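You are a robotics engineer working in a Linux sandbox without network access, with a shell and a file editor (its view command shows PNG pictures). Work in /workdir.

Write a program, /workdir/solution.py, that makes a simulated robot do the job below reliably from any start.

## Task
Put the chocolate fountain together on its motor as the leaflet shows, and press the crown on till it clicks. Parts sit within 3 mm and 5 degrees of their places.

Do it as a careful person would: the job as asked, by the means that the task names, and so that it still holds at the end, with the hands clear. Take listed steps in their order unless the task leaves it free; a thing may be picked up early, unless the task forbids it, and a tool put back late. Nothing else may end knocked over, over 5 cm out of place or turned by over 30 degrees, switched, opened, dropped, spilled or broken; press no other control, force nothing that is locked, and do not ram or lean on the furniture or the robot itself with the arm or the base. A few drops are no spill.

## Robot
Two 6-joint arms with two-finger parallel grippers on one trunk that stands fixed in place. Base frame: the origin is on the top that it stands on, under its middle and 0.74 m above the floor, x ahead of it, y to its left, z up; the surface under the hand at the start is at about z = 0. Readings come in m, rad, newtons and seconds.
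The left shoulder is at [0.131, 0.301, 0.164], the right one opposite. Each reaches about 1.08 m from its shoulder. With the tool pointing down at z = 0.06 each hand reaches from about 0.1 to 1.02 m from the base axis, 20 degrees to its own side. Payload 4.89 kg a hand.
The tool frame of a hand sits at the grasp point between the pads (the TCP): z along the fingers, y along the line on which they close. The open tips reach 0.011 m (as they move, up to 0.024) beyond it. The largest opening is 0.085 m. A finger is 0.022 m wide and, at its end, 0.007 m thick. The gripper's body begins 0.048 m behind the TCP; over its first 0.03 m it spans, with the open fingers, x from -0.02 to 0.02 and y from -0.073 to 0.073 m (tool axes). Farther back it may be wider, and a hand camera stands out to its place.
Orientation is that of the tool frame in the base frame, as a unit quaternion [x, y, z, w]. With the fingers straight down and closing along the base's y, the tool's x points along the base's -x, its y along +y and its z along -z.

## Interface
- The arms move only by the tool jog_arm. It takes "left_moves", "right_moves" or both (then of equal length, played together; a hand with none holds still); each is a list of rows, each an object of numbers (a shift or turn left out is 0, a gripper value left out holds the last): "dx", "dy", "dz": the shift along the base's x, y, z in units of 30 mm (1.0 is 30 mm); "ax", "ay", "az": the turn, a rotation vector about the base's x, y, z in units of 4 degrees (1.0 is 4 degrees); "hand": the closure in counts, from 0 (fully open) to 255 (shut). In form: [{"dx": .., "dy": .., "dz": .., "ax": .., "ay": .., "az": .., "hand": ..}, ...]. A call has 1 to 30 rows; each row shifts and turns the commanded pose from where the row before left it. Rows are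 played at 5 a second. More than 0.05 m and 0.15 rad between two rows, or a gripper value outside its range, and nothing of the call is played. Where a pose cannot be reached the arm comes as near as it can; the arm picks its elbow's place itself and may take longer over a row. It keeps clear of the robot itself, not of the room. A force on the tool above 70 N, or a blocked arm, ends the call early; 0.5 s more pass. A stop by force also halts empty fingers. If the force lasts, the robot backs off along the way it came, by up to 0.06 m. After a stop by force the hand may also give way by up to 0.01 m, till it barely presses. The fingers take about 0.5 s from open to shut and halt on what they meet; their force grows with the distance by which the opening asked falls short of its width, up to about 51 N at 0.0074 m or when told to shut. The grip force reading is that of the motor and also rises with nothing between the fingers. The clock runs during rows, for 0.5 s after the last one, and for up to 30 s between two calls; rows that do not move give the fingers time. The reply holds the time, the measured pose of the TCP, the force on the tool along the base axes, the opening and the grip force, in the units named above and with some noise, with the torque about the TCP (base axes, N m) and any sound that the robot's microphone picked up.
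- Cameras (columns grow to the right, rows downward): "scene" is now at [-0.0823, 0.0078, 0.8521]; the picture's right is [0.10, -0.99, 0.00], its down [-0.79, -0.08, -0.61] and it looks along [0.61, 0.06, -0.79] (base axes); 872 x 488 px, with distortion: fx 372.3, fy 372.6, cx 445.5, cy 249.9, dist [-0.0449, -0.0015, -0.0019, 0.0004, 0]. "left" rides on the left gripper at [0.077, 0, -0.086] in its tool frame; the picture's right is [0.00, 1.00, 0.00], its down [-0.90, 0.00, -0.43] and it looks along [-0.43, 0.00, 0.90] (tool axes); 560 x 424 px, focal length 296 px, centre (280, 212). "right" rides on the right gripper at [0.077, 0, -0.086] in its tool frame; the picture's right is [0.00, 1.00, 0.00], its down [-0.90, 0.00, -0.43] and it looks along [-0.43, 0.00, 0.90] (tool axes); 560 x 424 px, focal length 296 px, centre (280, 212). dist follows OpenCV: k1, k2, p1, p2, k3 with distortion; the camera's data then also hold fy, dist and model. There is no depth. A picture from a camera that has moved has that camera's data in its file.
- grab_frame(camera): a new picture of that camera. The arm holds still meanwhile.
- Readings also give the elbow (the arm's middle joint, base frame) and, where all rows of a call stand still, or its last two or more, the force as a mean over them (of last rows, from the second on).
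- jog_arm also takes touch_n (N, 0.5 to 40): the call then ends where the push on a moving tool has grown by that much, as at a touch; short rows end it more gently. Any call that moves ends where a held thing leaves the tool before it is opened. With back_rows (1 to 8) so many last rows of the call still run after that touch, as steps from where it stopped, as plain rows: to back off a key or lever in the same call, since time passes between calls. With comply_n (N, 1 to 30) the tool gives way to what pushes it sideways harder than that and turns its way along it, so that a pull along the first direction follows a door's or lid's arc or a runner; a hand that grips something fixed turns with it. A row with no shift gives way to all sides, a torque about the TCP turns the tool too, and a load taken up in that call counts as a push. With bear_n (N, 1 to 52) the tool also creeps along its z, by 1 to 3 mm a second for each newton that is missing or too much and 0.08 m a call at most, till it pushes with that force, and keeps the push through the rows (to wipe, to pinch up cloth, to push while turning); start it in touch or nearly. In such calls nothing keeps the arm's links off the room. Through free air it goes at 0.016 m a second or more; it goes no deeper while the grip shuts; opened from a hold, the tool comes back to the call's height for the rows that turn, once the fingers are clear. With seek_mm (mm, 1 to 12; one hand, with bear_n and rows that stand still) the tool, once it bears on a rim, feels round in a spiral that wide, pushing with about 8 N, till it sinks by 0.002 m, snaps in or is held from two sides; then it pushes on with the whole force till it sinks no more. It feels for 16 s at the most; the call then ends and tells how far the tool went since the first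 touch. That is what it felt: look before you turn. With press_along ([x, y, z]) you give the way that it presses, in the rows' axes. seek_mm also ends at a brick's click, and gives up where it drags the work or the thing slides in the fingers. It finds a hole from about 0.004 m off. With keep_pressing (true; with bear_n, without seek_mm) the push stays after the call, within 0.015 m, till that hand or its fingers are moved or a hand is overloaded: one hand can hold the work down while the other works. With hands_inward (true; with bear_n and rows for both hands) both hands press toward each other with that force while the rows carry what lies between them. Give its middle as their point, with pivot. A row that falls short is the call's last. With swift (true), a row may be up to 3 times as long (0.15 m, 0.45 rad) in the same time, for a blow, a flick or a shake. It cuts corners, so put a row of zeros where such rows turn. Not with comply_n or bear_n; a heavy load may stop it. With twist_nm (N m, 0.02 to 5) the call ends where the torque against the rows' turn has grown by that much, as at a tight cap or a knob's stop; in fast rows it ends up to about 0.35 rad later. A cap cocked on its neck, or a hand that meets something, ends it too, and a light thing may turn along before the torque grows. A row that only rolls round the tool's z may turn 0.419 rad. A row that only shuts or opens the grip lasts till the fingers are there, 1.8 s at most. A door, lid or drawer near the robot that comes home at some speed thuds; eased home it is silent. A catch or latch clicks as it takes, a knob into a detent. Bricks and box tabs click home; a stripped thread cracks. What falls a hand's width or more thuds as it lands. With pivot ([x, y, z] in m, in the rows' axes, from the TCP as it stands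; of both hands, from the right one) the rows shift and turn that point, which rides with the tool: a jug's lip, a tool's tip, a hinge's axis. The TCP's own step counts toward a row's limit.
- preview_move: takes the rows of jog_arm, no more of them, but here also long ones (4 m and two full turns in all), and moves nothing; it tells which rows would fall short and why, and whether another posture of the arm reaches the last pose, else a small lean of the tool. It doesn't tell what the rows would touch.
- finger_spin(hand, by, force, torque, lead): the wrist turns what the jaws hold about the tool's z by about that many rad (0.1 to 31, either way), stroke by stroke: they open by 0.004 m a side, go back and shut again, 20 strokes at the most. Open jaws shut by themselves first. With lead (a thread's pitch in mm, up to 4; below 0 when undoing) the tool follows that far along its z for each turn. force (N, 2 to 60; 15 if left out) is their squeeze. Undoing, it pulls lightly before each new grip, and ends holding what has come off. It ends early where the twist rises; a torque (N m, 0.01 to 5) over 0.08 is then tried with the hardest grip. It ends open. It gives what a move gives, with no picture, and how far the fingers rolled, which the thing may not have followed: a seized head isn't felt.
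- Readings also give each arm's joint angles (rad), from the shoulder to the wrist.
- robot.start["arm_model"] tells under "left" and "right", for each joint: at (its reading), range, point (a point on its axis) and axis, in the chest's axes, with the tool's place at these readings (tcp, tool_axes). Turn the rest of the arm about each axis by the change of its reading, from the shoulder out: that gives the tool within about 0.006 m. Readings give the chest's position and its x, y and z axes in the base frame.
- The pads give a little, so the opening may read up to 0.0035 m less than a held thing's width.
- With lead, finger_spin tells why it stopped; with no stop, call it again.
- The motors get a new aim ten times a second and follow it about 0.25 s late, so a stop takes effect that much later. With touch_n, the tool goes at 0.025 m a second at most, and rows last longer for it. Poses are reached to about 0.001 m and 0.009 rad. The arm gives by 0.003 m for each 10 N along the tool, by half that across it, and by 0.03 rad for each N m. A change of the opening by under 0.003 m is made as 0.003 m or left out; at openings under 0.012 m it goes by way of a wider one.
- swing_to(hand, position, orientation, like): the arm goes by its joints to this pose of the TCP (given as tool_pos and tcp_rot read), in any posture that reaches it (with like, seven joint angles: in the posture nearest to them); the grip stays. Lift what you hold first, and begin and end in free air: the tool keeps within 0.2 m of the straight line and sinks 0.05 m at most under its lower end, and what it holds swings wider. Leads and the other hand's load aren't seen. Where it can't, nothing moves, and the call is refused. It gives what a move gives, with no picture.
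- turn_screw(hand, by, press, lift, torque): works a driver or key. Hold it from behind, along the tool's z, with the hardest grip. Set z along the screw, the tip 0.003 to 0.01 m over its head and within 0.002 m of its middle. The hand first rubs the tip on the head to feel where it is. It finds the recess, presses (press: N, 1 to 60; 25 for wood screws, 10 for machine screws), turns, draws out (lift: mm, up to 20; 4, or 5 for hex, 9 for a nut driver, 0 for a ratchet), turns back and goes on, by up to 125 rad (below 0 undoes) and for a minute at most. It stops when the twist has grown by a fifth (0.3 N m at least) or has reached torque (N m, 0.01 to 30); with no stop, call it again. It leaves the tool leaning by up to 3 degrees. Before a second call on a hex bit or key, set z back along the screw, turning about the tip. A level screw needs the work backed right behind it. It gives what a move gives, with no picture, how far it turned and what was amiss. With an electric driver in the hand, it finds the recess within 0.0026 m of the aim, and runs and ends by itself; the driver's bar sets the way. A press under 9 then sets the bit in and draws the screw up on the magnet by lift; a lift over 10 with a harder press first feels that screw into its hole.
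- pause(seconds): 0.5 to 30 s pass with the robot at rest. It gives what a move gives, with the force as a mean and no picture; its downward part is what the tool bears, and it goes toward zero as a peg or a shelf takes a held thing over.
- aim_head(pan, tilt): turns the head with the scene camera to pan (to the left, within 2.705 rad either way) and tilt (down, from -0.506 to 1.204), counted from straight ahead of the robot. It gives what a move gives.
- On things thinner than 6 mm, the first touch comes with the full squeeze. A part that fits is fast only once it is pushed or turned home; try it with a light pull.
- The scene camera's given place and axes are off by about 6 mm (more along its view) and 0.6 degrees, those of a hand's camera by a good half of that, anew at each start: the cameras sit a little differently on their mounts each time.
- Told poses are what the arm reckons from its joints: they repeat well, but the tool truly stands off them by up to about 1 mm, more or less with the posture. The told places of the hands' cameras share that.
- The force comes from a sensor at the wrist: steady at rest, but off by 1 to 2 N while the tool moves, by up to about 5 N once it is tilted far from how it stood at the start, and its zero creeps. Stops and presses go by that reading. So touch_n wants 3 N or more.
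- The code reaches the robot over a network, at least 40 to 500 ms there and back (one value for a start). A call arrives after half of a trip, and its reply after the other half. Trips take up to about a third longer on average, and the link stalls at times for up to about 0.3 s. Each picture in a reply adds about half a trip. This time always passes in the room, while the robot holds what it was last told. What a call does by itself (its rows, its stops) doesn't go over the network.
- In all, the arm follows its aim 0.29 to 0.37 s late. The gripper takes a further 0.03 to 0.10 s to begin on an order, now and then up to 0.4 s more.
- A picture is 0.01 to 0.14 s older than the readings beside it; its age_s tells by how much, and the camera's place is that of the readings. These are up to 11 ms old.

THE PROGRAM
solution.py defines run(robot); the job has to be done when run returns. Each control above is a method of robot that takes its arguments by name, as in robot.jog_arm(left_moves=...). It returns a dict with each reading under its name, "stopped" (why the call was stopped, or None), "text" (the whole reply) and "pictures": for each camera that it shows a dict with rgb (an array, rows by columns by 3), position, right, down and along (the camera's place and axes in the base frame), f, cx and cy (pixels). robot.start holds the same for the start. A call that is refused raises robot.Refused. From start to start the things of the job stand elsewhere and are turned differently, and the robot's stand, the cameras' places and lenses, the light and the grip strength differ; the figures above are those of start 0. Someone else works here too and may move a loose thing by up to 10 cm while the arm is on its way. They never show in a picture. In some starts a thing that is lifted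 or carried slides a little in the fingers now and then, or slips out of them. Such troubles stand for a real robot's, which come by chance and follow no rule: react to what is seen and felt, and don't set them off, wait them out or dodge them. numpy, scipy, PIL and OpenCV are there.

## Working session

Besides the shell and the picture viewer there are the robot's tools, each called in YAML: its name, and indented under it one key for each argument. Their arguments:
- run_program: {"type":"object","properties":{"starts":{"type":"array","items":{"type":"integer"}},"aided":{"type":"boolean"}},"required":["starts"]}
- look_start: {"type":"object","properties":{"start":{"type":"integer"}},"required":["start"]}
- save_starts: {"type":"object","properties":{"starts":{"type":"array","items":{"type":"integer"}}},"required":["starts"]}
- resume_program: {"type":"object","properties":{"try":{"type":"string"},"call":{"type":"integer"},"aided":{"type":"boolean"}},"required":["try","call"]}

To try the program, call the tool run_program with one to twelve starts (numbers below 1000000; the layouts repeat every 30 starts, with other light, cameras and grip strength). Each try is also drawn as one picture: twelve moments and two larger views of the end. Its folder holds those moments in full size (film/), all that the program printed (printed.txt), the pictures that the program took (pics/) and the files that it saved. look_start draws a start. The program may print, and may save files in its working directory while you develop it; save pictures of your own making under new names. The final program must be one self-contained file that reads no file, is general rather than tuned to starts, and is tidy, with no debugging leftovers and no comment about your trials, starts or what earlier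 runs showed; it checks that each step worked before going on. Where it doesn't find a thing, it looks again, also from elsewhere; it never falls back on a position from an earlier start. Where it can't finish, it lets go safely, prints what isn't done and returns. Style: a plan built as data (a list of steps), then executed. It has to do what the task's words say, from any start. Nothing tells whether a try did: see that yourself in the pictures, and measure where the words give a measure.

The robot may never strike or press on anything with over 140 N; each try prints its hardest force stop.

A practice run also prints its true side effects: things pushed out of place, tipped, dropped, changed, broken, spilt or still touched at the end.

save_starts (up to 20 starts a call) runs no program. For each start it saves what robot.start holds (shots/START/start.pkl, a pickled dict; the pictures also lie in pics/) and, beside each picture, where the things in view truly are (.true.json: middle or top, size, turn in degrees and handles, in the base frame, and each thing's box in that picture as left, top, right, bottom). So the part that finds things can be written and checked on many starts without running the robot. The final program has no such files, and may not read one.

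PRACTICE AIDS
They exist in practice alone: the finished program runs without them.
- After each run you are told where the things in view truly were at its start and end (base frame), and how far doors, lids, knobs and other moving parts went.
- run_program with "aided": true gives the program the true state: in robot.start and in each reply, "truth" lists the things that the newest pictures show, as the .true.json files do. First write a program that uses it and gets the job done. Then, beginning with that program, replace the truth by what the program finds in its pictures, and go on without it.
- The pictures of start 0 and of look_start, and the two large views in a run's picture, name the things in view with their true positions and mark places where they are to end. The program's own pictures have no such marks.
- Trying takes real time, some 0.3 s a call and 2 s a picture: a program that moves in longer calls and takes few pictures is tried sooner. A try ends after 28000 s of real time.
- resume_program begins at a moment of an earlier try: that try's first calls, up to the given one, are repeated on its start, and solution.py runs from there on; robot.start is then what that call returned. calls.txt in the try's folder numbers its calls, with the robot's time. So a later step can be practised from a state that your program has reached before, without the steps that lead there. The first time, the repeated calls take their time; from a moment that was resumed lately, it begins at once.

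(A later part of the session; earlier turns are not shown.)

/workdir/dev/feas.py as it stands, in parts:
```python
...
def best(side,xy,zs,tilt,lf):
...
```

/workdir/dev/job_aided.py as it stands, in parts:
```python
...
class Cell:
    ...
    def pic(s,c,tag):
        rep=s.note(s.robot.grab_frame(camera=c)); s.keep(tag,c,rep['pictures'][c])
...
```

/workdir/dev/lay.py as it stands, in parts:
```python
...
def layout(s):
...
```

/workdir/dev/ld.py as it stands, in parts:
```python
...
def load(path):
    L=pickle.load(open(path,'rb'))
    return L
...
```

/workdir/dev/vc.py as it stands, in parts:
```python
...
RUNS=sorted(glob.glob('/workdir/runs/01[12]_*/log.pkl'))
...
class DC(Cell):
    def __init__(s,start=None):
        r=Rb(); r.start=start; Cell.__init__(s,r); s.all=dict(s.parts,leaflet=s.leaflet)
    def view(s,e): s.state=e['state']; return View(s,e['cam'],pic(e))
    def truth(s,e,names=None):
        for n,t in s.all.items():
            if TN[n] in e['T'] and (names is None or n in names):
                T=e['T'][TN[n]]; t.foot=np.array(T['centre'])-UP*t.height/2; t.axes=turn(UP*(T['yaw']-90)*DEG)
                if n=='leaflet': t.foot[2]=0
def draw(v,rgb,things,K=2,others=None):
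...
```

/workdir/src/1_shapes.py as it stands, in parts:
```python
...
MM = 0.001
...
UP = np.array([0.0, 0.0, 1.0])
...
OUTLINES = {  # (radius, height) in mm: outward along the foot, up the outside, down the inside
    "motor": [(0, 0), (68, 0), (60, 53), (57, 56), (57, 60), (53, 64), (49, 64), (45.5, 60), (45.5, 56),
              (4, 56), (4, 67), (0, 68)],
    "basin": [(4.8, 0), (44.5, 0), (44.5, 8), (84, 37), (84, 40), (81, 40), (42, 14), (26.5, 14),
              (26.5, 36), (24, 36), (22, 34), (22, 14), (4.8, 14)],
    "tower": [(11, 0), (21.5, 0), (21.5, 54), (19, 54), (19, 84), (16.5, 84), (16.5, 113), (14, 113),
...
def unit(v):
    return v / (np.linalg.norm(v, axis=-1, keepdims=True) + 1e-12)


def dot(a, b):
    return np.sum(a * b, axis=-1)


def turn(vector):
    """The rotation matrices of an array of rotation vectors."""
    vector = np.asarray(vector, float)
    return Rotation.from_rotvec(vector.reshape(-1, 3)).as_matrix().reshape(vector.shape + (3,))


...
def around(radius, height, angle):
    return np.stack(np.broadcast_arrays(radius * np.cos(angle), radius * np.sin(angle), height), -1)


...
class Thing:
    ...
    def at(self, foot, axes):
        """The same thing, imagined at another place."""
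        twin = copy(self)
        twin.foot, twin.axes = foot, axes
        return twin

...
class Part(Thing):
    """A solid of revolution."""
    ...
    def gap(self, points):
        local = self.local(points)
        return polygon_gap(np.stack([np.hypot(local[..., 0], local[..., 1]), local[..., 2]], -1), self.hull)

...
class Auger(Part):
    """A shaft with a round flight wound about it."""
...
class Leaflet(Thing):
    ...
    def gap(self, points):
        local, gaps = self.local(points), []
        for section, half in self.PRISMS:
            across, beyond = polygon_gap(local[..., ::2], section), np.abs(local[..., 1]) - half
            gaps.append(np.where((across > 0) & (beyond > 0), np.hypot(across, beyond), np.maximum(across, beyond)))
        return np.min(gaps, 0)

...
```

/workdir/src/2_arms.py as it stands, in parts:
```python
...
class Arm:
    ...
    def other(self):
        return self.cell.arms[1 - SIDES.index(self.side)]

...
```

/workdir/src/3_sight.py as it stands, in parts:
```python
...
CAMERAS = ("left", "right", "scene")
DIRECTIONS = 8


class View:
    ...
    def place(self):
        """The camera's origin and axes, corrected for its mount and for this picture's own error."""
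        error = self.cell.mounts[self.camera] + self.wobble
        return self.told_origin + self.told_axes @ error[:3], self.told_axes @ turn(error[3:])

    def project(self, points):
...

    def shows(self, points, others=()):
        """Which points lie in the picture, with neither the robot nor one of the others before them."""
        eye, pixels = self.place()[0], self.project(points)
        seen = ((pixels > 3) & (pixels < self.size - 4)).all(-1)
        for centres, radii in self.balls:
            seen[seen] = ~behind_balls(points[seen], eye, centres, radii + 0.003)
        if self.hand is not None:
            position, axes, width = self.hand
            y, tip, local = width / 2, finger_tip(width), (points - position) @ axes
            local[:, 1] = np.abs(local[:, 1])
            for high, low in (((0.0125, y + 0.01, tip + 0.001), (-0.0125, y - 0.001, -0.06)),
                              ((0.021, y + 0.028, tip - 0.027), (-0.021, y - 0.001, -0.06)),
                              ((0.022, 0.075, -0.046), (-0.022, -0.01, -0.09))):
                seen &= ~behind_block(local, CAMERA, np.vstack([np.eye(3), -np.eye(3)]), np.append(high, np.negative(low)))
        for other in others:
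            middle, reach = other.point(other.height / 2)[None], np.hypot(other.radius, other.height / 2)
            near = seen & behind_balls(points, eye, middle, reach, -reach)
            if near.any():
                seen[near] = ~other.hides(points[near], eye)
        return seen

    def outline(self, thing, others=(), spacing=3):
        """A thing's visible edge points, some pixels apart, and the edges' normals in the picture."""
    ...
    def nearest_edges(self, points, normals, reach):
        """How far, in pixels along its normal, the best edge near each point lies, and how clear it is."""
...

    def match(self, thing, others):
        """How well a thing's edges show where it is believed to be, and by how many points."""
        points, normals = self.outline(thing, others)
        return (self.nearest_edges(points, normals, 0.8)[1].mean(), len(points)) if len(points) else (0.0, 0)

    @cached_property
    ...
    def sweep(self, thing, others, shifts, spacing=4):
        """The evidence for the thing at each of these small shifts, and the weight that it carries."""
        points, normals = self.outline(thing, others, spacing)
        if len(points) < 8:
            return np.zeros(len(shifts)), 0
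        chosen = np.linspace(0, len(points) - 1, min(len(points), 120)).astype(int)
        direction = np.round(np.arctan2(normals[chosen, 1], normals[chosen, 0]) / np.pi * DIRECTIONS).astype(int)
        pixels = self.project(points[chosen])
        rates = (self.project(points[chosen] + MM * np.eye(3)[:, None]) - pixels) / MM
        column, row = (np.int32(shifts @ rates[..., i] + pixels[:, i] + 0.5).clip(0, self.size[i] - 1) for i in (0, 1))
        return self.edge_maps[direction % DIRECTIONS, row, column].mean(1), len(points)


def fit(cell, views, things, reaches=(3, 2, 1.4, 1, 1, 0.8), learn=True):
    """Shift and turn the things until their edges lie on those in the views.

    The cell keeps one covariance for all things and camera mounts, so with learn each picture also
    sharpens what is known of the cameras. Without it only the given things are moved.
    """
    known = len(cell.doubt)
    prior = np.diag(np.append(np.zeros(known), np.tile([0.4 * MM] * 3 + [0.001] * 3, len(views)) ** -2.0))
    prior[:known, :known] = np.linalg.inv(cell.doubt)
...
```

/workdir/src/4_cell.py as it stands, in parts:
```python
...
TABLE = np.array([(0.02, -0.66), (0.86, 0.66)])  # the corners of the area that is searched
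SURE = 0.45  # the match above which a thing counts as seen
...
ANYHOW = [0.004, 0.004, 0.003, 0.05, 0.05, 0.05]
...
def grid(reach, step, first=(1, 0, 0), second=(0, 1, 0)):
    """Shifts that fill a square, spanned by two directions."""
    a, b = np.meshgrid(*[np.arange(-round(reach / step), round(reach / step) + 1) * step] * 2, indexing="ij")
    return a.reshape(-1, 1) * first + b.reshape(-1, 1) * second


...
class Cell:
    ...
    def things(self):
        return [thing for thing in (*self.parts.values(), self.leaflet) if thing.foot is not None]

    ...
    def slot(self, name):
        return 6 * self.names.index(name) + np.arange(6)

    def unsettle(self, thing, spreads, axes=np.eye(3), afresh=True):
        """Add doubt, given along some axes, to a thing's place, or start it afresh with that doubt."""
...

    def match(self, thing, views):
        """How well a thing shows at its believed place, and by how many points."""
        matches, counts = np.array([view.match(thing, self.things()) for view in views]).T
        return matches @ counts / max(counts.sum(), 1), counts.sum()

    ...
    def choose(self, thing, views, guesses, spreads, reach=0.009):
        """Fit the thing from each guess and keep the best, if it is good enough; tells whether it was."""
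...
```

```bash
cd /workdir && cat dev/job_aided.py dev/vc.py dev/build.py dev/ld.py
```

```text
import pickle
np.set_printoptions(precision=4,suppress=True,linewidth=170)
TN={'motor':'fountain motor','basin':'fountain basin','tower':'fountain tower','auger':'fountain auger','large tier':'large fountain tier','medium tier':'medium fountain tier','small tier':'small fountain tier','crown':'fountain crown','stand':'auger stand'}
GR={'basin':(.026,.054,(0,-15,15),.056,.05,.03),'tower':(.132,.028,(-25,-15,0,-40),.070,.06,.03),'auger':(.165,.012,(-30,-45,30,45),.070,.175,.06),
'large tier':(.038,.048,(60,),.106,.16,.03),'medium tier':(.038,.043,(60,),.136,.13,.03),'small tier':(.038,.038,(60,),.166,.10,.03),'crown':(.022,.048,(0,20,-20),.208,.055,.03)}
class Cell:
    def __init__(s,robot):
        s.robot=robot; s.state=robot.start; s.arms=[Arm(s,x) for x in SIDES]; s.parts={n:Part(n) for n in OUTLINES}; s.leaflet=Leaflet(); s.T={}; s.log=[]; s.note(robot.start)
        for c in ('scene','left','right'): s.keep('start',c,robot.start['pictures'][c])
    def things(s): return [p for p in [*s.parts.values(),s.leaflet] if p.foot is not None]
    def note(s,rep):
        if 'left_tool_pos' in rep: s.state=rep
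        if rep.get('heard'): print('   heard',rep['heard'],rep.get('time_s'))
        if rep.get('stopped') and 'as was asked' not in rep['stopped']: print('   STOP',rep['time_s'],rep['stopped'][:110])
        for t in rep.get('truth',[]) or []:
            s.T[t['name']]=t
            if 'leaf' in t['name']: s.leaflet.foot=np.array(t['centre'])*[1,1,0]; s.leaflet.axes=turn(UP*(t['yaw']-90)*DEG)
            for n,p in s.parts.items():
                if TN[n]==t['name'] and all(a.load is not p for a in s.arms):
                    f=np.array(t['centre'])-UP*p.height/2
                    if p.foot is not None and np.linalg.norm(f-p.foot)>0.01: print('   MOVED',n,p.foot,f,t['tilt'],'t',rep.get('time_s'),[np.linalg.norm(a.position-p.foot).round(2) for a in s.arms])
                    p.foot=f; p.axes=np.eye(3)
        for a in s.arms: a.carry_load()
        return rep
    def keep(s,tag,c,p):
        p=dict(p); p['rgb']=cv2.imencode('.png',p['rgb'])[1]
        s.log.append(dict(tag=tag,cam=c,pic=p,state={k:v for k,v in s.state.items() if k not in('pictures','text','truth')},T=dict(s.T),load=[a.load and (a.load.name,a.load.foot,a.load.axes) for a in s.arms]))
    def pic(s,c,tag):
        rep=s.note(s.robot.grab_frame(camera=c)); s.keep(tag,c,rep['pictures'][c])
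def view(arm,target,dist,heading):
    R=np.concatenate([pitched(HEADINGS,p*DEG) for p in (0,-20,25)])
    P=make_pose(target-R@(CAMERA+dist*np.array([-0.237,0,0.972])),R)
    m=20*arm.room(P).clip(None,0.015)+0.2*np.cos(P[:,3]-heading)-0.1*np.abs(P[:,5])
    for i in np.argsort(-m)[:3]:
        if arm.room(P[i])>0 and arm.route(P[i]) is not None: arm.travel(P[i]); return True
def choose(c,part,seat,stack):
    zg,w,pitches,_,rise,lift=GR[part.name]; best=None
    for arm in c.arms:
        for rank,pitch in enumerate(pitches):
            rel=pitched(HEADINGS,pitch*DEG)
            def poses(foot,axes):
                R=axes@rel; return make_pose(foot+axes[:,2]*zg-R[...,2]*(finger_tip(w)-0.008),R)
            take,put=poses(part.foot,part.axes),poses(seat,np.eye(3))
            a=arm.room(np.array([take,backed_off(take,.035),backed_off(take,.07),shifted(take,UP*lift)]),w+.02,touching=[part],alone=True).min(0)
            b=arm.room(np.array([put,backed_off(put,.07),shifted(put,UP*rise),backed_off(shifted(put,UP*rise),.07)]),w+.02,touching=[part,*stack],alone=True).min(0)
            qa,qb=arm.balls(take)[0][:,5],arm.balls(put)[0][:,5]
            m=a.clip(None,.025)[:,None]+b.clip(None,.025)+3*np.minimum(a[:,None],b).clip(None,.008)-.002*np.abs(qa[:,None]-qb)-.001*np.abs(qa)[:,None]-.003*rank+.01*part.foot[1]*(1 if arm.side=='left' else -1)
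            i,j=np.unravel_index(m.argmax(),m.shape)
            if best is None or m[i,j]>best[0]: best=(m[i,j],arm,take[i],put[j],a[i],b[j])
    return best
def run(robot):
    c=Cell(robot)
    try: job(c)
    finally: pickle.dump(c.log,open('log.pkl','wb'))
def job(c):
    robot=c.robot
    if c.leaflet.foot is None: pt=c.state['head pan, tilt']; c.note(robot.aim_head(pan=-0.5,tilt=1.2)); c.pic('scene','start2'); c.note(robot.aim_head(pan=pt[0],tilt=pt[1]))
    if c.leaflet.foot is None: print('no leaflet'); return
    for a in c.arms: a.make_way([np.array([0.5,0,0.3,0,0,0])])
    c.pic('scene','survey')
    for a,sg in zip(c.arms,(1,-1)):
        a.other.make_way([np.array([0.5,0,0.3,0,0,0])])
        for h in (0,-sg*1.4):
            if view(a,np.array([0.5,sg*0.2,0]),0.5,h): c.pic(a.side,'survey')
        for h in (-sg*1.8,0,sg*1.8):
            if view(a,c.parts['motor'].point(.04),0.3,h): c.pic(a.side,'survey')
    stack=[c.parts['motor']]
    for n in GR:
        for attempt in range(3):
            try:
                if place(c,c.parts[n],stack): break
            except Trouble as e:
                print('  TROUBLE',e)
            for a in c.arms:
                if a.load and a.width>0.005: return
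                if a.load:
                    print('  lost at',a.load.foot,'width',a.width); c.note(robot.pause(seconds=2)); a.load=None; c.pic(a.side,n+' lost'); a.open_to(OPEN); a.slide(shifted(a.pose,UP*0.05)); c.pic('scene',n+' lost')
                    t=c.T[TN[n]]; print('  LANDED',n,t['centre'],t['tilt'])
                    if t['tilt']>10:
                        for h in (0,1.5,-1.5):
                            if view(a,np.array(t['centre']),0.3,h): c.pic(a.side,n+' fallen')
                        return
        stack.append(c.parts[n])
    print('END',c.state['time_s'],[(n,c.T[TN[n]]['foot_top_z'][0],c.T[TN[n]]['tilt']) for n in GR])
def place(c,part,stack):
    n=part.name; zg,w,pitches,zs,rise,lift=GR[n]
    def seat(): return np.array([*stack[min(len(stack)-1,2)].foot[:2],BOARD+zs])
    for _ in range(3):
        m,arm,take,put,ra,rb=choose(c,part,seat(),stack); f0=part.foot.copy()
        print(n,arm.side,'take',np.round(take[3:]/DEG),'put',np.round(put[3]/DEG),'room',round(ra,3),round(rb,3),'t',c.state['time_s'])
        arm.other.make_way([take,backed_off(take,.07),put,shifted(put,UP*rise)])
        arm.open_to(w+.025); arm.travel(backed_off(take,.07)); c.pic(arm.side,n+' pre'); c.pic('scene',n+' pre')
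        if np.linalg.norm(part.foot-f0)>0.005: continue
        arm.slide(take,touch_n=10); c.pic(arm.side,n+' at')
        if np.linalg.norm(part.foot-f0)<0.005: break
        arm.slide(backed_off(take,.07))
    arm.jog([{'hand':255},{}]); w0=arm.width; arm.hold(part); arm.load_foot[1]-=(arm.load_foot+zg*arm.load_axes[:,2])[1]; arm.carry_load()
    def tell(tag):
        c.pic(arm.side,n+' '+tag); t=c.T[TN[n]]; d=np.array(t['centre'])-part.point(part.height/2)
        if np.linalg.norm(d)>0.002 or t['tilt']>2: print('   ',tag,'off mm',(d*1e3).round(1),'tilt',t['tilt'],'w',arm.width)
        if arm.width<w0-0.008: raise Trouble('gone')
        if np.linalg.norm(d)>0.0015: part.foot=part.foot+d; arm.hold(part)
    st=arm.slide(shifted(arm.pose,UP*lift),0.01)
    if st: raise Trouble(st)
    tell('up')
    def aim(dz,off=0):
        R=pose_axes(put); R=turn_between(R@arm.load_axes[:,2],UP)@R
        return make_pose(seat()+UP*dz+off-R@arm.load_foot,R)
    if 'tier' in n:
        arm.travel(backed_off(aim(rise-.03),.1)); tell('look')
    arm.travel(aim(rise)); tell('over'); c.pic('scene',n+' over')
    def lower(dz,step,off=0):
        st=arm.slide(aim(dz,off),step,touch_n=4)
        if st and 'as was asked' not in st: raise Trouble(st)
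        return st
    def settle(dz,off=0):
        for k in range(4):
            g=aim(dz,off)
            if np.linalg.norm((g-arm.pose)[:2])<0.0004: break
            arm.slide(g)
    def feel():
        arm.jog([{},{},{}]); return arm.reading('mean force'),arm.reading('moment')
    if 'tier' in n:
        edge={'large tier':.030,'medium tier':.030,'small tier':.036}[n]
        lower(edge+.006,.005); settle(edge+.004); tell('step'); off=np.zeros(3)
        for k in range(6):
            f0,m0=feel(); st=arm.slide(shifted(arm.pose,UP*(seat()[2]+edge-.004-part.foot[2])),.0006,touch_n=3)
            if not st: break
            f1,m1=feel(); F=f1-f0; M=m1-m0-np.cross(part.point(.017)-arm.position,F); r=np.array([-M[1],M[0],0])/max(F[2],1)
            print('    caught dz',round((part.foot-seat())[2]*1e3,1),'xy',((part.foot-seat())[:2]*1e3).round(1),'F',F.round(1),'r',(r[:2]*1e3).round(0),'m0',m0)
            arm.slide(shifted(arm.pose,UP*.004)); off=(part.foot-seat())*[1,1,0]+unit(r)*.0008; settle(edge+.003,off); tell('step')
        st=arm.slide(shifted(arm.pose,UP*(seat()[2]-.002-part.foot[2])),.002,touch_n=5)
    else:
        settle(rise); st=lower(.012,.004) or lower(-.003,.0015)
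    print('    down dz',round((part.foot-seat())[2]*1e3,1),'xy',((part.foot-seat())[:2]*1e3).round(1),bool(st)); tell('down')
    arm.load=None; arm.open_to(w+.02); arm.slide(backed_off(arm.pose,.07)); c.pic(arm.side,n+' after')
    t=c.T[TN[n]]; print('    seat',((part.foot-seat())*1e3).round(0),t['tilt'])
    return True
import sys,glob,time; sys.path[:0]=['/workdir','/workdir/dev']
from ld import *
exec(''.join(open(f'/workdir/src/{f}').read() for f in ('1_shapes.py','2_arms.py','3_sight.py','4_cell.py')))
np.set_printoptions(precision=2,suppress=True,linewidth=170)
TN={'motor':'fountain motor','basin':'fountain basin','tower':'fountain tower','auger':'fountain auger','large tier':'large fountain tier','medium tier':'medium fountain tier','small tier':'small fountain tier','crown':'fountain crown','stand':'auger stand','leaflet':'fountain leaflet'}
RUNS=sorted(glob.glob('/workdir/runs/01[12]_*/log.pkl'))
class Rb: pass
class DC(Cell):
    def __init__(s,start=None):
        r=Rb(); r.start=start; Cell.__init__(s,r); s.all=dict(s.parts,leaflet=s.leaflet)
    def view(s,e): s.state=e['state']; return View(s,e['cam'],pic(e))
    def truth(s,e,names=None):
        for n,t in s.all.items():
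            if TN[n] in e['T'] and (names is None or n in names):
                T=e['T'][TN[n]]; t.foot=np.array(T['centre'])-UP*t.height/2; t.axes=turn(UP*(T['yaw']-90)*DEG)
                if n=='leaflet': t.foot[2]=0
def draw(v,rgb,things,K=2,others=None):
    im=cv2.resize(rgb,None,fx=K,fy=K,interpolation=cv2.INTER_CUBIC)
    for t in things:
        P,N=v.outline(t,things if others is None else others)
        if not len(P): continue
        o,m=v.nearest_edges(P,N,0.8)
        for q,mm in zip(v.project(P),m): cv2.circle(im,tuple(np.int32((q+.5)*K*4)),3,(0,255,0) if mm>.3 else (255,0,0),-1,cv2.LINE_AA,2)
    return im
import sys,glob
parts=[a for a in sys.argv[1:]] or sorted(glob.glob('/workdir/src/[0-9]_*.py'))
open('/workdir/solution.py','w').write(''.join(open(p).read() for p in parts))
import pickle,cv2,numpy as np
def load(path):
    L=pickle.load(open(path,'rb'))
    return L
def pic(e):
    p=dict(e['pic']); p['rgb']=cv2.imdecode(p['rgb'],cv2.IMREAD_COLOR); return p
```

```bash
cd /workdir && cat /tmp/t7.txt; cat dev/t7.py dev/t8.py dev/lay.py; ls runs; ls shots | wc -l
```

```text
0 True 0.79 [1. 4.] 0.0 6.9
1 True 0.65 [-6.  3.] -0.0 7.4
2 True 0.79 [-15.  -4.] 0.1 7.3
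3 True 0.83 [-5. -4.] 0.5 7.3
4 True 0.82 [-11.  -2.] -0.8 7.6
5 True 0.82 [2. 4.] -0.6 6.7
6 True 0.78 [-10.   4.] -0.1 7.6
7 True 0.83 [-14. -16.] -1.0 6.8
8 True 0.75 [-7. -7.] -0.0 6.8
9 True 0.76 [ -8. -13.] 0.3 7.3
10 True 0.51 [ 67. 412.] 2.1 7.7
11 True 0.82 [ 3. -4.] 0.2 7.5
12 True 0.81 [-9. -2.] -0.4 7.0
13 True 0.83 [-11.  -8.] 0.2 7.4
14 True 0.8 [17.  6.] -0.1 6.9
15 True 0.82 [-1. -1.] 0.1 6.8
16 True 0.77 [-6.  8.] -0.4 6.8
17 True 0.8 [11.  3.] 0.3 7.2
18 True 0.77 [11. 14.] 0.1 7.5
19 True 0.75 [11.  0.] -0.7 7.7
20 True 0.5 [-16.   6.] 1.4 7.2
21 True 0.8 [-5. -6.] -0.4 7.4
22 True 0.8 [-3. -7.] -0.3 8.3
23 True 0.64 [ -67. -285.] -88.4 8.2
24 True 0.54 [-4.  5.] 2.3 7.5
25 True 0.82 [19. -3.] -0.2 7.3
26 True 0.81 [ 269. -348.] 47.0 7.6
27 True 0.76 [174. -59.] -4.4 7.9
28 True 0.8 [-8.  4.] -0.3 7.8
29 True 0.81 [ 3. -5.] -0.2 8.0
30 True 0.81 [-1.  2.] 0.1 7.1
31 True 0.75 [-17.  -0.] 0.1 7.6
32 True 0.8 [-3. 10.] 0.3 8.9
33 True 0.83 [-2.  2.] -0.7 7.8
34 True 0.78 [8. 4.] 0.5 7.8
35 True 0.83 [8. 0.] -0.8 8.1
36 True 0.79 [-3.  7.] -0.2 9.2
37 True 0.79 [-5. -6.] -0.4 7.8
38 True 0.8 [-11.  -8.] -0.1 8.2
39 True 0.77 [11.  5.] 0.4 8.1
from vc import *
from lay import layout
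for s in map(int,sys.argv[1:]):
    st=pickle.load(open(f'shots/{s}/start.pkl','rb')); c=DC(st); t=time.time()
    v=View(c,'scene',st['pictures']['scene']); ok=c.find_leaflet([v]); b=c.best; l=layout(s).get('leaflet',np.zeros(3))
    print(s,ok,round(b[0],2),((b[1][:2]-l[:2])*1e3).round(0),round((np.arctan2(b[2][1,0],b[2][0,0])-l[2])/DEG,1),round(time.time()-t,1),flush=True)
from vc import *
for r in RUNS:
    L=load(r); S=[e for e in L if e['tag'] in('start','survey')]
    if len(S)<5: continue
    S=S[:3]+[S[4],S[5],S[9],S[10]]
    T=DC(); T.truth(L[3]); c=DC(); V=[c.view(e) for e in S]; t=time.time()
    c.leaflet.foot,c.leaflet.axes=T.leaflet.foot,T.leaflet.axes
    out=[]
    for n in ('motor','basin','stand','large tier','medium tier','small tier','tower','crown','auger'):
        c.find_standing(V,[n],rough=n in('motor','basin','stand')); b=c.best
        out.append(f"{n[:5]} {b[0]:.2f} {np.linalg.norm(b[1]-T.all[n].foot)*1e3:.0f}")
        if n in('stand','small tier'): fit(c,V,c.things(),(5,4,3,2,1.4,1,.8))
    print(r[14:26],round(time.time()-t),' | '.join(out),flush=True)
import json,numpy as np
def layout(s):
    T={}
    for ss in (s%30,s%30+30):
      for c in ['scene','left','right']:
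        try:
            for t in json.load(open(f'/workdir/shots/{ss}/pics/000_{c}.true.json'))['things']: T[t['name']]=t
        except FileNotFoundError: pass
    out={}
    for n,t in T.items():
        k=n.replace('fountain','').replace('tier','').replace('auger stand','stand').strip()
        out[k]=np.array(t['centre'][:2]+[np.radians(t['yaw']-90)])
    return out
002_start1
004_start0
005_start0
006_start0
007_start0
008_start0
009_start0
010_start0
011_start1
011_start2
011_start3
011_start4
011_start5
011_start6
012_start20
012_start24
012_start26
012_start27
012_start7
012_start9
40
```

View /workdir/start0/pics/000_scene.png

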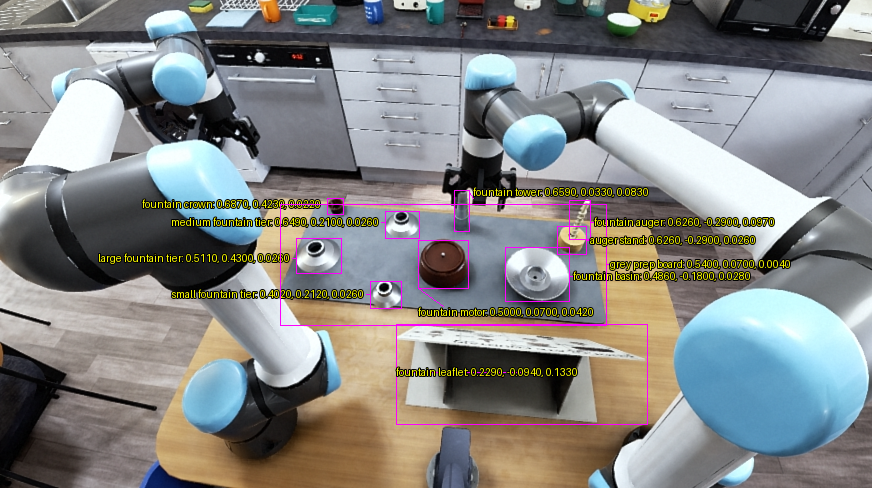

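```bash
cd /workdir && python - <<'E'
import sys,pickle; sys.path[:0]=['dev']
from lay import *
np.set_printoptions(precision=2,suppress=True,linewidth=250)
for s in range(30):
    l=layout(s); st=pickle.load(open(f'shots/{s}/start.pkl','rb'))
    print(s,' '.join(f"{k[:3]}({l[k][0]:.2f},{l[k][1]:.2f})" for k in ('motor','basin','tower','stand','large','medium','small','crown') if k in l), 'leaf',l.get('leaflet'),'L',np.array(st['left_tool_pos']),'R',np.array(st['right_tool_pos']),np.array(st['head pan, tilt']))
E
```

```text
0 mot(0.50,0.07) bas(0.49,-0.18) tow(0.66,0.03) sta(0.63,-0.29) lar(0.51,0.43) med(0.65,0.21) sma(0.40,0.21) cro(0.69,0.42) leaf [ 0.23 -0.09  0.  ] L [0.57 0.57 0.31] R [ 0.47 -0.01  0.3 ] [0.1  0.92]
1 mot(0.49,-0.04) bas(0.48,-0.29) tow(0.65,-0.21) sta(0.62,-0.40) lar(0.49,0.36) med(0.66,-0.00) sma(0.42,0.10) cro(0.69,0.20) leaf [ 0.21 -0.16  0.03] L [0.52 0.2  0.3 ] R [ 0.57 -0.19  0.33] [-0.01  0.92]
2 mot(0.54,0.04) bas(0.47,-0.21) tow(0.67,-0.08) sta(0.61,-0.33) lar(0.48,0.40) med(0.66,0.25) sma(0.38,0.24) cro(0.70,0.39) leaf [ 0.22 -0.1  -0.02] L [0.46 0.37 0.31] R [ 0.55 -0.13  0.31] [0.03 0.93]
3 mot(0.48,-0.02) bas(0.47,-0.24) tow(0.64,0.05) sta(0.62,-0.36) lar(0.62,0.42) med(0.66,0.19) sma(0.46,0.25) cro(0.47,0.37) leaf [ 0.24 -0.27  0.  ] L [0.54 0.36 0.28] R [ 0.56 -0.05  0.27] [0.09 0.94]
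4 mot(0.57,0.03) bas(0.48,-0.21) tow(0.70,0.08) sta(0.62,-0.32) lar(0.48,0.37) med(0.64,0.25) sma(0.42,0.19) cro(0.58,0.38) leaf [ 0.23 -0.12  0.  ] L [0.46 0.32 0.38] R [ 0.55 -0.12  0.34] [0.07 0.89]
5 mot(0.61,-0.00) bas(0.47,-0.20) tow(0.64,-0.14) sta(0.61,-0.31) lar(0.46,0.46) med(0.64,0.23) sma(0.39,0.18) cro(0.63,0.45) leaf [ 0.21 -0.13  0.09] L [0.59 0.34 0.35] R [ 0.56 -0.07  0.34] [0.01 0.76]
6 mot(0.58,0.06) bas(0.48,-0.32) tow(0.70,-0.00) sta(0.62,-0.31) lar(0.45,0.46) med(0.50,0.24) sma(0.38,0.19) cro(0.59,0.38) leaf [ 0.2  -0.03  0.  ] L [0.6  0.44 0.38] R [ 0.56 -0.06  0.29] [0.09 0.92]
7 mot(0.53,0.04) bas(0.47,-0.20) tow(0.66,0.06) sta(0.61,-0.30) lar(0.46,0.46) med(0.62,0.27) sma(0.37,0.33) cro(0.50,0.21) leaf [ 0.2  -0.14 -0.12] L [0.52 0.56 0.35] R [ 0.56 -0.06  0.29] [0.06 0.9 ]
8 mot(0.49,-0.02) bas(0.48,-0.22) tow(0.69,-0.15) sta(0.62,-0.33) lar(0.48,0.36) med(0.68,0.35) sma(0.42,0.14) cro(0.67,0.10) leaf [ 0.21 -0.05 -0.09] L [0.57 0.29 0.34] R [ 0.54 -0.14  0.29] [-0.21  0.75]
9 mot(0.47,-0.01) bas(0.48,-0.21) tow(0.53,-0.36) sta(0.62,-0.31) lar(0.51,0.41) med(0.57,0.21) sma(0.42,0.23) cro(0.65,0.40) leaf [ 0.22 -0.01  0.16] L [0.63 0.34 0.29] R [ 0.54 -0.16  0.33] [0.01 0.91]
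10 mot(0.49,0.04) bas(0.47,-0.16) tow(0.64,-0.05) sta(0.61,-0.32) lar(0.48,0.41) med(0.59,0.19) sma(0.41,0.21) cro(0.64,0.33) leaf [ 0.2  -0.08 -0.05] L [0.57 0.5  0.32] R [ 0.55 -0.1   0.33] [0.06 0.91]
11 mot(0.48,0.03) bas(0.47,-0.19) tow(0.68,-0.20) sta(0.61,-0.30) lar(0.54,0.48) med(0.63,0.32) sma(0.36,0.34) cro(0.66,0.12) leaf [ 0.21 -0.08  0.1 ] L [0.57 0.38 0.34] R [ 0.56 -0.07  0.31] [0.09 0.88]
12 mot(0.53,-0.08) bas(0.48,-0.27) tow(0.62,0.07) sta(0.62,-0.38) lar(0.48,0.31) med(0.64,0.24) sma(0.47,0.09) cro(0.58,0.37) leaf [ 0.23 -0.16 -0.07] L [0.62 0.38 0.3 ] R [ 0.54 -0.14  0.34] [-0.04  0.93]
13 mot(0.49,0.01) bas(0.49,-0.21) tow(0.67,0.09) sta(0.63,-0.32) lar(0.48,0.37) med(0.60,0.22) sma(0.40,0.19) cro(0.58,0.33) leaf [ 0.21 -0.14  0.07] L [0.49 0.45 0.35] R [ 0.56 -0.07  0.33] [-0.04  0.94]
14 mot(0.49,-0.02) bas(0.48,-0.20) tow(0.67,-0.17) sta(0.62,-0.31) lar(0.48,0.46) med(0.68,0.12) sma(0.38,0.22) cro(0.68,0.33) leaf [ 0.19 -0.05  0.  ] L [0.64 0.44 0.33] R [ 0.56 -0.07  0.29] [0.1  0.93]
15 mot(0.66,-0.02) bas(0.48,-0.28) tow(0.61,-0.22) sta(0.62,-0.39) lar(0.48,0.30) med(0.67,0.16) sma(0.38,0.14) cro(0.62,0.34) leaf [ 0.24 -0.18 -0.07] L [0.61 0.25 0.27] R [ 0.58 -0.23  0.37] [-0.14  0.81]
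16 mot(0.48,0.00) bas(0.48,-0.20) tow(0.64,0.01) sta(0.62,-0.31) lar(0.47,0.47) med(0.65,0.31) sma(0.41,0.19) cro(0.70,0.42) leaf [ 0.21 -0.1  -0.09] L [0.45 0.34 0.37] R [ 0.56 -0.07  0.29] [0.25 0.94]
17 mot(0.49,0.03) bas(0.48,-0.20) tow(0.53,-0.35) sta(0.62,-0.31) lar(0.48,0.38) med(0.56,0.22) sma(0.42,0.25) cro(0.59,0.40) leaf [ 0.19 -0.14 -0.07] L [0.57 0.4  0.3 ] R [ 0.38 -0.07  0.32] [-0.01  0.93]
18 mot(0.47,0.04) bas(0.48,-0.20) tow(0.70,0.15) lar(0.46,0.48) med(0.63,0.38) sma(0.37,0.21) cro(0.50,0.19) leaf [ 0.19 -0.13 -0.02] L [0.55 0.44 0.37] R [0.39 0.02 0.34] [0.09 0.92]
19 mot(0.56,0.01) bas(0.44,-0.25) tow(0.58,-0.22) sta(0.58,-0.36) lar(0.46,0.42) med(0.59,0.21) sma(0.39,-0.00) cro(0.62,0.36) leaf [ 0.18 -0.12 -0.02] L [0.58 0.35 0.29] R [ 0.37 -0.13  0.3 ] [0.11 0.96]
20 mot(0.47,0.03) bas(0.47,-0.17) tow(0.69,-0.13) sta(0.61,-0.28) lar(0.50,0.45) med(0.65,0.11) sma(0.41,0.27) cro(0.63,0.43) leaf [0.22 0.03 0.05] L [0.43 0.36 0.35] R [ 0.56 -0.04  0.35] [0.09 0.91]
21 mot(0.51,0.03) bas(0.48,-0.20) tow(0.54,-0.34) sta(0.62,-0.31) lar(0.44,0.47) med(0.67,0.18) sma(0.44,0.20) cro(0.64,0.42) leaf [ 0.21 -0.04  0.19] L [0.61 0.36 0.35] R [ 0.54 -0.15  0.35] [0.17 0.93]
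22 mot(0.57,0.09) bas(0.48,-0.18) tow(0.47,-0.06) sta(0.62,-0.29) lar(0.48,0.42) med(0.55,0.27) sma(0.39,0.16) cro(0.61,0.44) leaf [ 0.19 -0.08  0.02] L [0.49 0.47 0.36] R [ 0.47 -0.08  0.36] [0.07 0.93]
23 mot(0.54,-0.00) bas(0.48,-0.22) tow(0.71,-0.21) sta(0.63,-0.33) lar(0.47,0.44) med(0.66,0.20) sma(0.40,0.24) cro(0.61,0.44) leaf [ 0.23 -0.13 -0.03] L [0.48 0.28 0.36] R [ 0.53 -0.18  0.32] [-0.09  0.79]
24 mot(0.62,-0.10) bas(0.47,-0.32) tow(0.65,-0.33) sta(0.62,-0.48) lar(0.49,0.28) med(0.66,0.06) sma(0.42,-0.12) cro(0.65,0.27) leaf [ 0.21 -0.13  0.1 ] L [0.62 0.24 0.32] R [ 0.49 -0.27  0.36] [-0.01  0.93]
25 mot(0.48,0.00) bas(0.48,-0.20) tow(0.62,-0.18) sta(0.63,-0.31) lar(0.47,0.38) med(0.61,0.35) sma(0.46,0.23) cro(0.65,0.09) leaf [ 0.21 -0.1   0.17] L [0.57 0.34 0.36] R [ 0.46 -0.1   0.37] [0.1  0.92]
26 mot(0.40,0.03) bas(0.54,-0.11) tow(0.54,0.08) sta(0.69,-0.17) lar(0.15,0.28) med(0.33,0.23) sma(0.16,0.03) cro(0.23,0.12) leaf None L [0.57 0.51 0.29] R [ 0.56 -0.04  0.3 ] [0.22 1.06]
27 mot(0.53,0.02) bas(0.47,-0.26) tow(0.60,-0.26) sta(0.61,-0.37) lar(0.47,0.37) med(0.60,0.18) sma(0.36,0.13) cro(0.66,0.32) leaf None L [0.5  0.26 0.33] R [ 0.54 -0.15  0.37] [0.12 0.96]
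28 mot(0.60,0.10) bas(0.49,-0.12) tow(0.52,-0.27) sta(0.61,-0.27) lar(0.53,0.46) med(0.64,0.29) sma(0.42,0.16) cro(0.66,0.48) leaf [ 0.19 -0.12 -0.1 ] L [0.48 0.4  0.34] R [ 0.38 -0.08  0.31] [0.05 0.92]
29 mot(0.63,0.09) bas(0.48,-0.17) tow(0.64,-0.15) sta(0.62,-0.27) lar(0.63,0.47) med(0.61,0.28) sma(0.36,0.22) cro(0.49,0.24) leaf [ 0.2  -0.1   0.14] L [0.53 0.39 0.36] R [ 0.55 -0.1   0.32] [0.19 0.94]
```

```bash
cd /workdir && python - <<'E'
import cv2,numpy as np
ims=[cv2.resize(cv2.imread(f'shots/{s}/pics/000_scene.png'),None,fx=.6,fy=.6,interpolation=cv2.INTER_AREA) for s in (1,10,20,23,24,26)]
cv2.imwrite('/tmp/a.png',np.vstack([np.hstack(ims[:3]),np.hstack(ims[3:])]))
E
```

```text
(no output)
```

View /tmp/a.png

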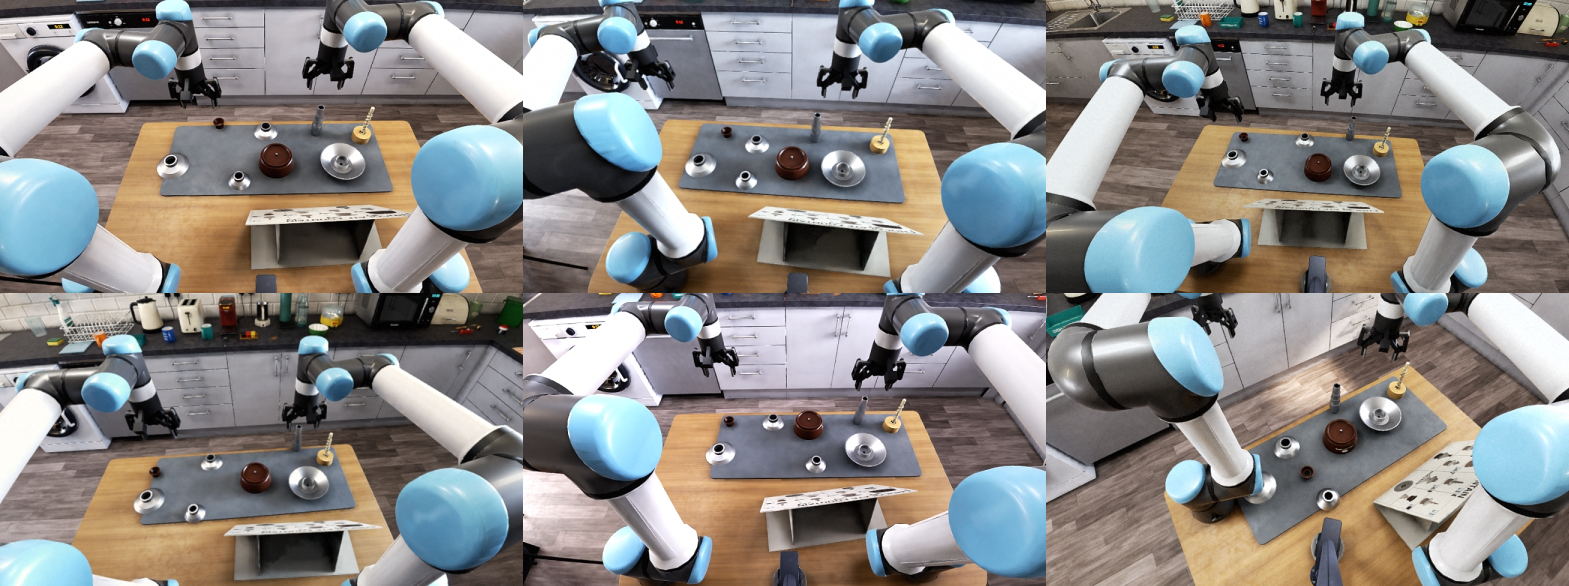

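```bash
cd /workdir && cat > dev/t9.py <<'E'
from vc import *
ims=[]
for r in RUNS[:4]:
    L=load(r); S=[e for e in L if e['tag'] in('start','survey')]
    c=DC(); c.truth(L[3]); V=[c.view(e) for e in S]
    fit(c,V,[t for t in c.things() if t.name!='auger'],(5,4,3,2,1.4,1,.8))
    E=[e for e in L if e['tag'] in('auger pre','auger at') and e['cam']!='scene'][-2:]
    c.truth(E[0],['basin','tower']); W=[c.view(e) for e in E]; a=c.parts['auger']; f0=a.foot.copy()
    for hand in (1,-1):
        def flight(spacing,hand=hand):
            turns = np.arange(0, 8, spacing / 0.048)
            return (around(7.2 * MM, (10 + 16.25 * turns) * MM, 2 * np.pi * turns)*[1,hand,1],unit(around(7.2, 16.25 / (2 * np.pi), 2 * np.pi * (turns + 0.25)))*[1,hand,1])
        Auger.flight=staticmethod(flight)
        c.choose(a,W,[(f0,np.eye(3))],ANYHOW,0.003); print(r[14:26],hand,round(c.best[0],2),(c.best[1]-f0)*1e3)
        a.foot,a.axes=c.best[1:]
        if r==RUNS[0]: ims.append(draw(W[0],pic(E[0])['rgb'],[a],3,c.things())[300:1100,640:1040])
cv2.imwrite('/tmp/a.png',np.hstack(ims)[...,::-1])
E
python dev/t9.py
```

```text
011_start1/l 1 0.47 [-2.92  0.86  0.42]
011_start1/l -1 0.26 [-1.46 -0.18  0.24]
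011_start2/l 1 0.4 [-0.31  2.57  0.15]
011_start2/l -1 0.25 [-0.49  3.5  -0.69]
011_start3/l 1 0.39 [-2.22  1.45  0.95]
011_start3/l -1 0.23 [-2.57  1.32  0.33]
011_start4/l 1 0.44 [-1.55 -0.62  0.57]
011_start4/l -1 0.27 [ 0.09 -1.45  1.54]
```

View /tmp/a.png

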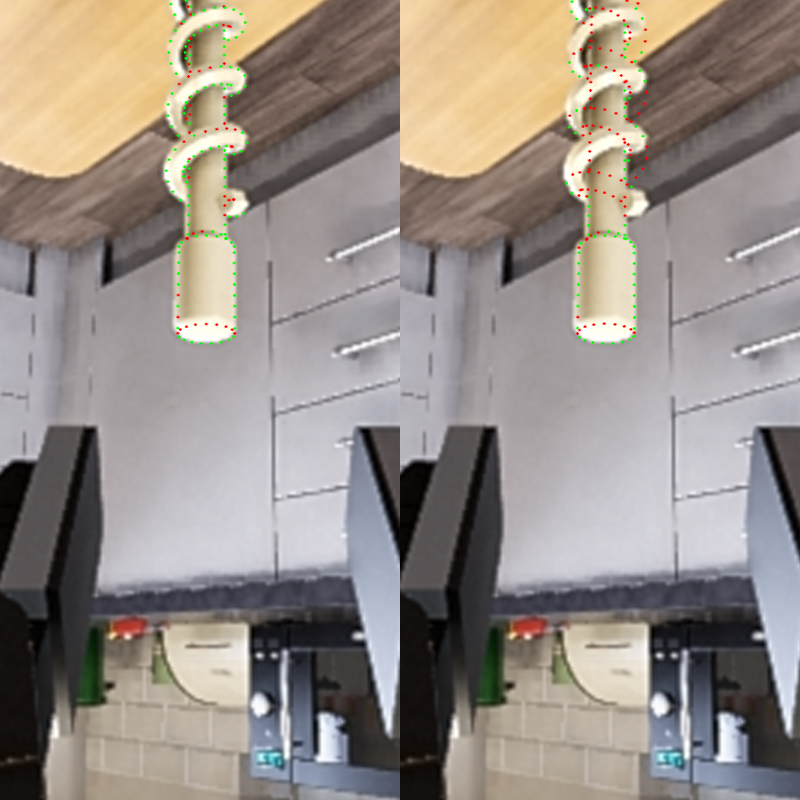

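```bash
cd /workdir && python - <<'E'
s=open('src/3_sight.py').read()
i=s.index('def fit(')
s=s[:i]+'''def fit(cell, views, things, least, reaches=(4, 3, 2, 1.4, 1, 0.8)):
    """Shift and turn the things until their edges lie on those in the views; tells how well they do.

    The cell keeps one covariance for all things and camera mounts, so each picture also sharpens what
    is known of the cameras. If the match is not above the least one asked for, all is left as it was.
    """
    known, others = len(cell.doubt), cell.things()
    places, mounts, wobbles = [(t.foot, t.axes) for t in others], dict(cell.mounts), [v.wobble for v in views]
    prior = np.diag(np.append(np.zeros(known), np.tile(WOBBLE, len(views)) ** -2.0))
    prior[:known, :known] = np.linalg.inv(cell.doubt)

    def apply(change):
        for thing, (foot, axes) in zip(others, places):
            own = change[cell.slot(thing.name)]
            thing.foot, thing.axes = foot + own[:3], turn(own[3:]) @ axes
        cell.mounts = {camera: mount + change[cell.slot(camera)] for camera, mount in mounts.items()}
        for view, wobble, own in zip(views, wobbles, change[known:].reshape(-1, 6)):
            view.wobble = wobble + own

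    moved = np.zeros(len(prior))
    for reach in reaches:
        normal, pull = prior.copy(), -prior @ moved
        for number, view in enumerate(views):
            eye, axes = view.place()
            for thing in things:
                points, normals = view.outline(thing, others)
                if len(points) < 8:
                    continue
                offsets, merit = view.nearest_edges(points, normals, reach)
                weights = (merit / (0.3 + 0.2 * reach)) ** 2 * min(1, 40 / len(points))
                rate = dot(view.rates(points), normals).T
                camera = -np.hstack([rate @ axes, np.cross(points - eye, rate) @ axes])
                jacobian = np.hstack([rate, np.cross(points - thing.foot, rate), camera, camera])
                slots = np.concatenate([cell.slot(thing.name), cell.slot(view.camera), known + 6 * number + np.arange(6)])
                normal[np.ix_(slots, slots)] += jacobian.T @ (weights[:, None] * jacobian)
                pull[slots] += jacobian.T @ (weights * offsets)
        moved += np.linalg.solve(normal, pull)
        apply(moved)
    match = cell.match(things, views)[0]
    if match > least:
        cell.doubt = np.linalg.inv(normal)[:known, :known]
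    else:
        apply(0 * moved)
    return match


'''
s=s.replace('''DIRECTIONS = 8
''','''DIRECTIONS = 8
WOBBLE = [0.4 * MM] * 3 + [0.001] * 3  # how far a camera may be off anew in each picture
''')
s=s.replace('''    def shows(self, points, others=()):''','''    def rates(self, points):
        """How fast the points move in the picture as they shift along x, y and z."""
        return (self.project(points + 0.1 * MM * np.eye(3)[:, None]) - self.project(points)) / (0.1 * MM)

    def shows(self, points, others=()):''')
s=s.replace('''        pixels = self.project(points[chosen])
        rates = (self.project(points[chosen] + MM * np.eye(3)[:, None]) - pixels) / MM
''','''        pixels, rates = self.project(points[chosen]), self.rates(points[chosen])
''')
s=s.replace('''    def match(self, thing, others):
        """How well a thing's edges show where it is believed to be, and by how many points."""
        points, normals = self.outline(thing, others)
        return (self.nearest_edges(points, normals, 0.8)[1].mean(), len(points)) if len(points) else (0.0, 0)
''','''    def match(self, thing, others):
        """How clearly each of a thing's edge points shows where it is believed to be."""
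        points, normals = self.outline(thing, others)
        return self.nearest_edges(points, normals, 0.8)[1] if len(points) else np.zeros(0)
''')
open('src/3_sight.py','w').write(s)

s=open('src/4_cell.py').read()
i=s.index('    def match(self')
s=s[:i]+'''    def match(self, things, views):
        """How well things show at their believed places, and by how many points."""
        merits = np.concatenate([view.match(thing, self.things()) for view in views for thing in things])
        return merits.sum() / (len(merits) + 10), len(merits)

    def evidence(self, things, views, shifts, slack=0):
        """The evidence of all views for things at each shift; on a grid they may disagree by some steps."""
        total, weight = np.zeros(len(shifts)), 60
        for view in views:
            for thing in things:
                scores, count = view.sweep(thing, self.things(), shifts)
                if slack:
                    side, spread = round(len(shifts) ** 0.5), 1 + 2 * slack * (3 if view.hand is None else 1)
                    scores = cv2.dilate(np.float32(scores).reshape(side, side), np.ones((spread, spread))).ravel()
                total, weight = total + count * scores, weight + count
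        return total / weight

    def snap(self, thing, views, guesses, shifts):
        """Put the thing at the best of the guesses (foot, axes), each tried at all the shifts."""
        scores = np.array([self.evidence([thing.at(*guess)], views, shifts) for guess in guesses])
        guess, shift = np.unravel_index((scores - 0.5 * np.linalg.norm(shifts, axis=1)).argmax(), scores.shape)
        thing.foot, thing.axes = guesses[guess][0] + shifts[shift], guesses[guess][1]

    def spun(self, thing):
        """Guesses for a thing at its place, turned about its own axis where that makes a difference."""
        spins = np.arange(12 if isinstance(thing, Auger) else 1) * np.pi / 6
        return [(thing.foot, thing.axes @ turn(spin * UP)) for spin in spins]

    def scan(self, thing, views, rests, area=TABLE, slack=0):
        """The most likely guesses (foot, axes) for a thing that rests somewhere in the area."""
        tile = 0.07 if len(rests) < 3 else 0.14
        shifts, found = grid(tile / 2 + 0.004, 0.003), []
        for x in np.arange(area[0, 0] + tile / 2, area[1, 0] + tile / 2, tile):
            for y in np.arange(area[0, 1] + tile / 2, area[1, 1] + tile / 2, tile):
                middles = shifts + (x, y, 0.03)
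                free = np.all([other.gap(middles) > 0.004 for other in self.things()], 0)
                useful = [view for view in views if view.shows(middles[::37]).any()]
                best = []
                for axes, height in rests if useful else ():
                    foot = np.array([x, y, height]) - thing.height / 2 * axes[:, 2] * [1, 1, 0]
                    scores = self.evidence([thing.at(foot, axes)], useful, shifts, slack) * free
                    best.append((scores.max(), foot + shifts[scores.argmax()], axes))
                found += sorted(best, key=lambda guess: -guess[0])[:3]
        return [guess[1:] for guess in sorted(found, key=lambda guess: -guess[0])[:6]]

    def choose(self, thing, views, guesses, spreads, reach=0.009, least=SURE):
        """Fit the thing from each guess and keep the best, if it is good enough; tells whether it was."""
        tried = []
        for thing.foot, thing.axes in guesses:
            self.unsettle(thing, spreads)
            self.snap(thing, views, self.spun(thing), grid(reach, 1.5 * MM))
            tried.append((fit(self, views, [thing], 1) if len(guesses) > 1 else 1, thing.foot, thing.axes))
        if tried:
            _, thing.foot, thing.axes = max(tried, key=lambda trial: trial[0])
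            self.unsettle(thing, spreads)
            self.best = fit(self, views, [thing], least), thing.foot, thing.axes, sorted([t[0] for t in tried])
            if self.best[0] > least:
                return True
        thing.foot = None
        return False


'''
open('src/4_cell.py','w').write(s)
E
cat > dev/t10.py <<'E'
from vc import *
import itertools
D=[]
for r in RUNS:
    L=load(r); S=[e for e in L if e['tag'] in('start','survey')]
    if len(S)<5: continue
    c=DC(); c.truth(L[3]); V=[c.view(e) for e in S]
    fit(c,V,[t for t in c.things() if t.name!='auger'],0,(5,4,3,2,1.4,1,.8))
    E=[e for e in L if e['tag'] in('auger pre','auger at') and e['cam']!='scene'][-2:]
    if not E: continue
    c.truth(E[0],['basin','tower']); W=[c.view(e) for e in E]; a=c.parts['auger']
    sv=dict(c.mounts),c.doubt.copy()
    c.choose(a,W,[(a.foot,np.eye(3))],ANYHOW,0.003,0); c.mounts,c.doubt=sv; c.unsettle(a,[.004,.004,.001,.05,.05,.05]); D.append((c,a,W)); print(round(c.best[0],2),end=' ')
    del V,L
P=dict(R=7.2,w=1.9,pitch=16.25,z0=10,n=8,rh=6,zh=150,rs=4,zs=148)
def setp(P):
    def flight(spacing):
        turns=np.arange(0,P['n'],spacing/0.048)
        return (around(P['R']*MM,(P['z0']+P['pitch']*turns)*MM,2*np.pi*turns),unit(around(P['R'],P['pitch']/(2*np.pi),2*np.pi*(turns+.25))))
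    Auger.flight=staticmethod(flight)
    def local_edges(self,eye,spacing):
        points,tangents=Part.local_edges(self,eye,spacing); middle,along=self.flight(spacing); aside=P['w']*MM*unit(np.cross(along,eye-middle))
        return np.vstack([points,middle+aside,middle-aside]),np.vstack([tangents,along,along])
    Auger.local_edges=local_edges
    OUTLINES['auger']=[(0,0),(6,0),(6,5),(P['rs'],7),(P['rs'],P['zs']),(P['rh'],P['zh']),(P['rh'],170),(0,170)]
    for c,a,W in D:
        f,x=a.foot,a.axes; a.__init__('auger'); a.foot,a.axes=f,x
def score(P):
    setp(P); return np.mean([fit(c,W,[a],1,(1.4,1,.8)) for c,a,W in D])
b=score(P); print(b)
for it in range(2):
    for k,d in dict(R=.2,w=.2,pitch=.08,rh=.2,rs=.2,zh=1,zs=1).items():
        for sg in (1,-1):
            while True:
                Q=dict(P); Q[k]=round(Q[k]+sg*d,3); s=score(Q)
                if s>b+.001: b,P=s,Q
                else: break
    print(round(b,3),P,flush=True)
E
time python dev/t10.py
```

```text
0.48 0.41 0.4 0.46 0.43 0.41 0.47 0.38 0.47 0.49 0.441423746583661
0.482 {'R': 7.2, 'w': 2.1, 'pitch': 16.17, 'z0': 10, 'n': 8, 'rh': 6.2, 'zh': 151, 'rs': 4.6, 'zs': 149}
0.511 {'R': 7.0, 'w': 2.3, 'pitch': 16.17, 'z0': 10, 'n': 8, 'rh': 6.4, 'zh': 151, 'rs': 4.8, 'zs': 150}
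real	0m41.060s
user	0m41.649s
sys	0m0.446s
```

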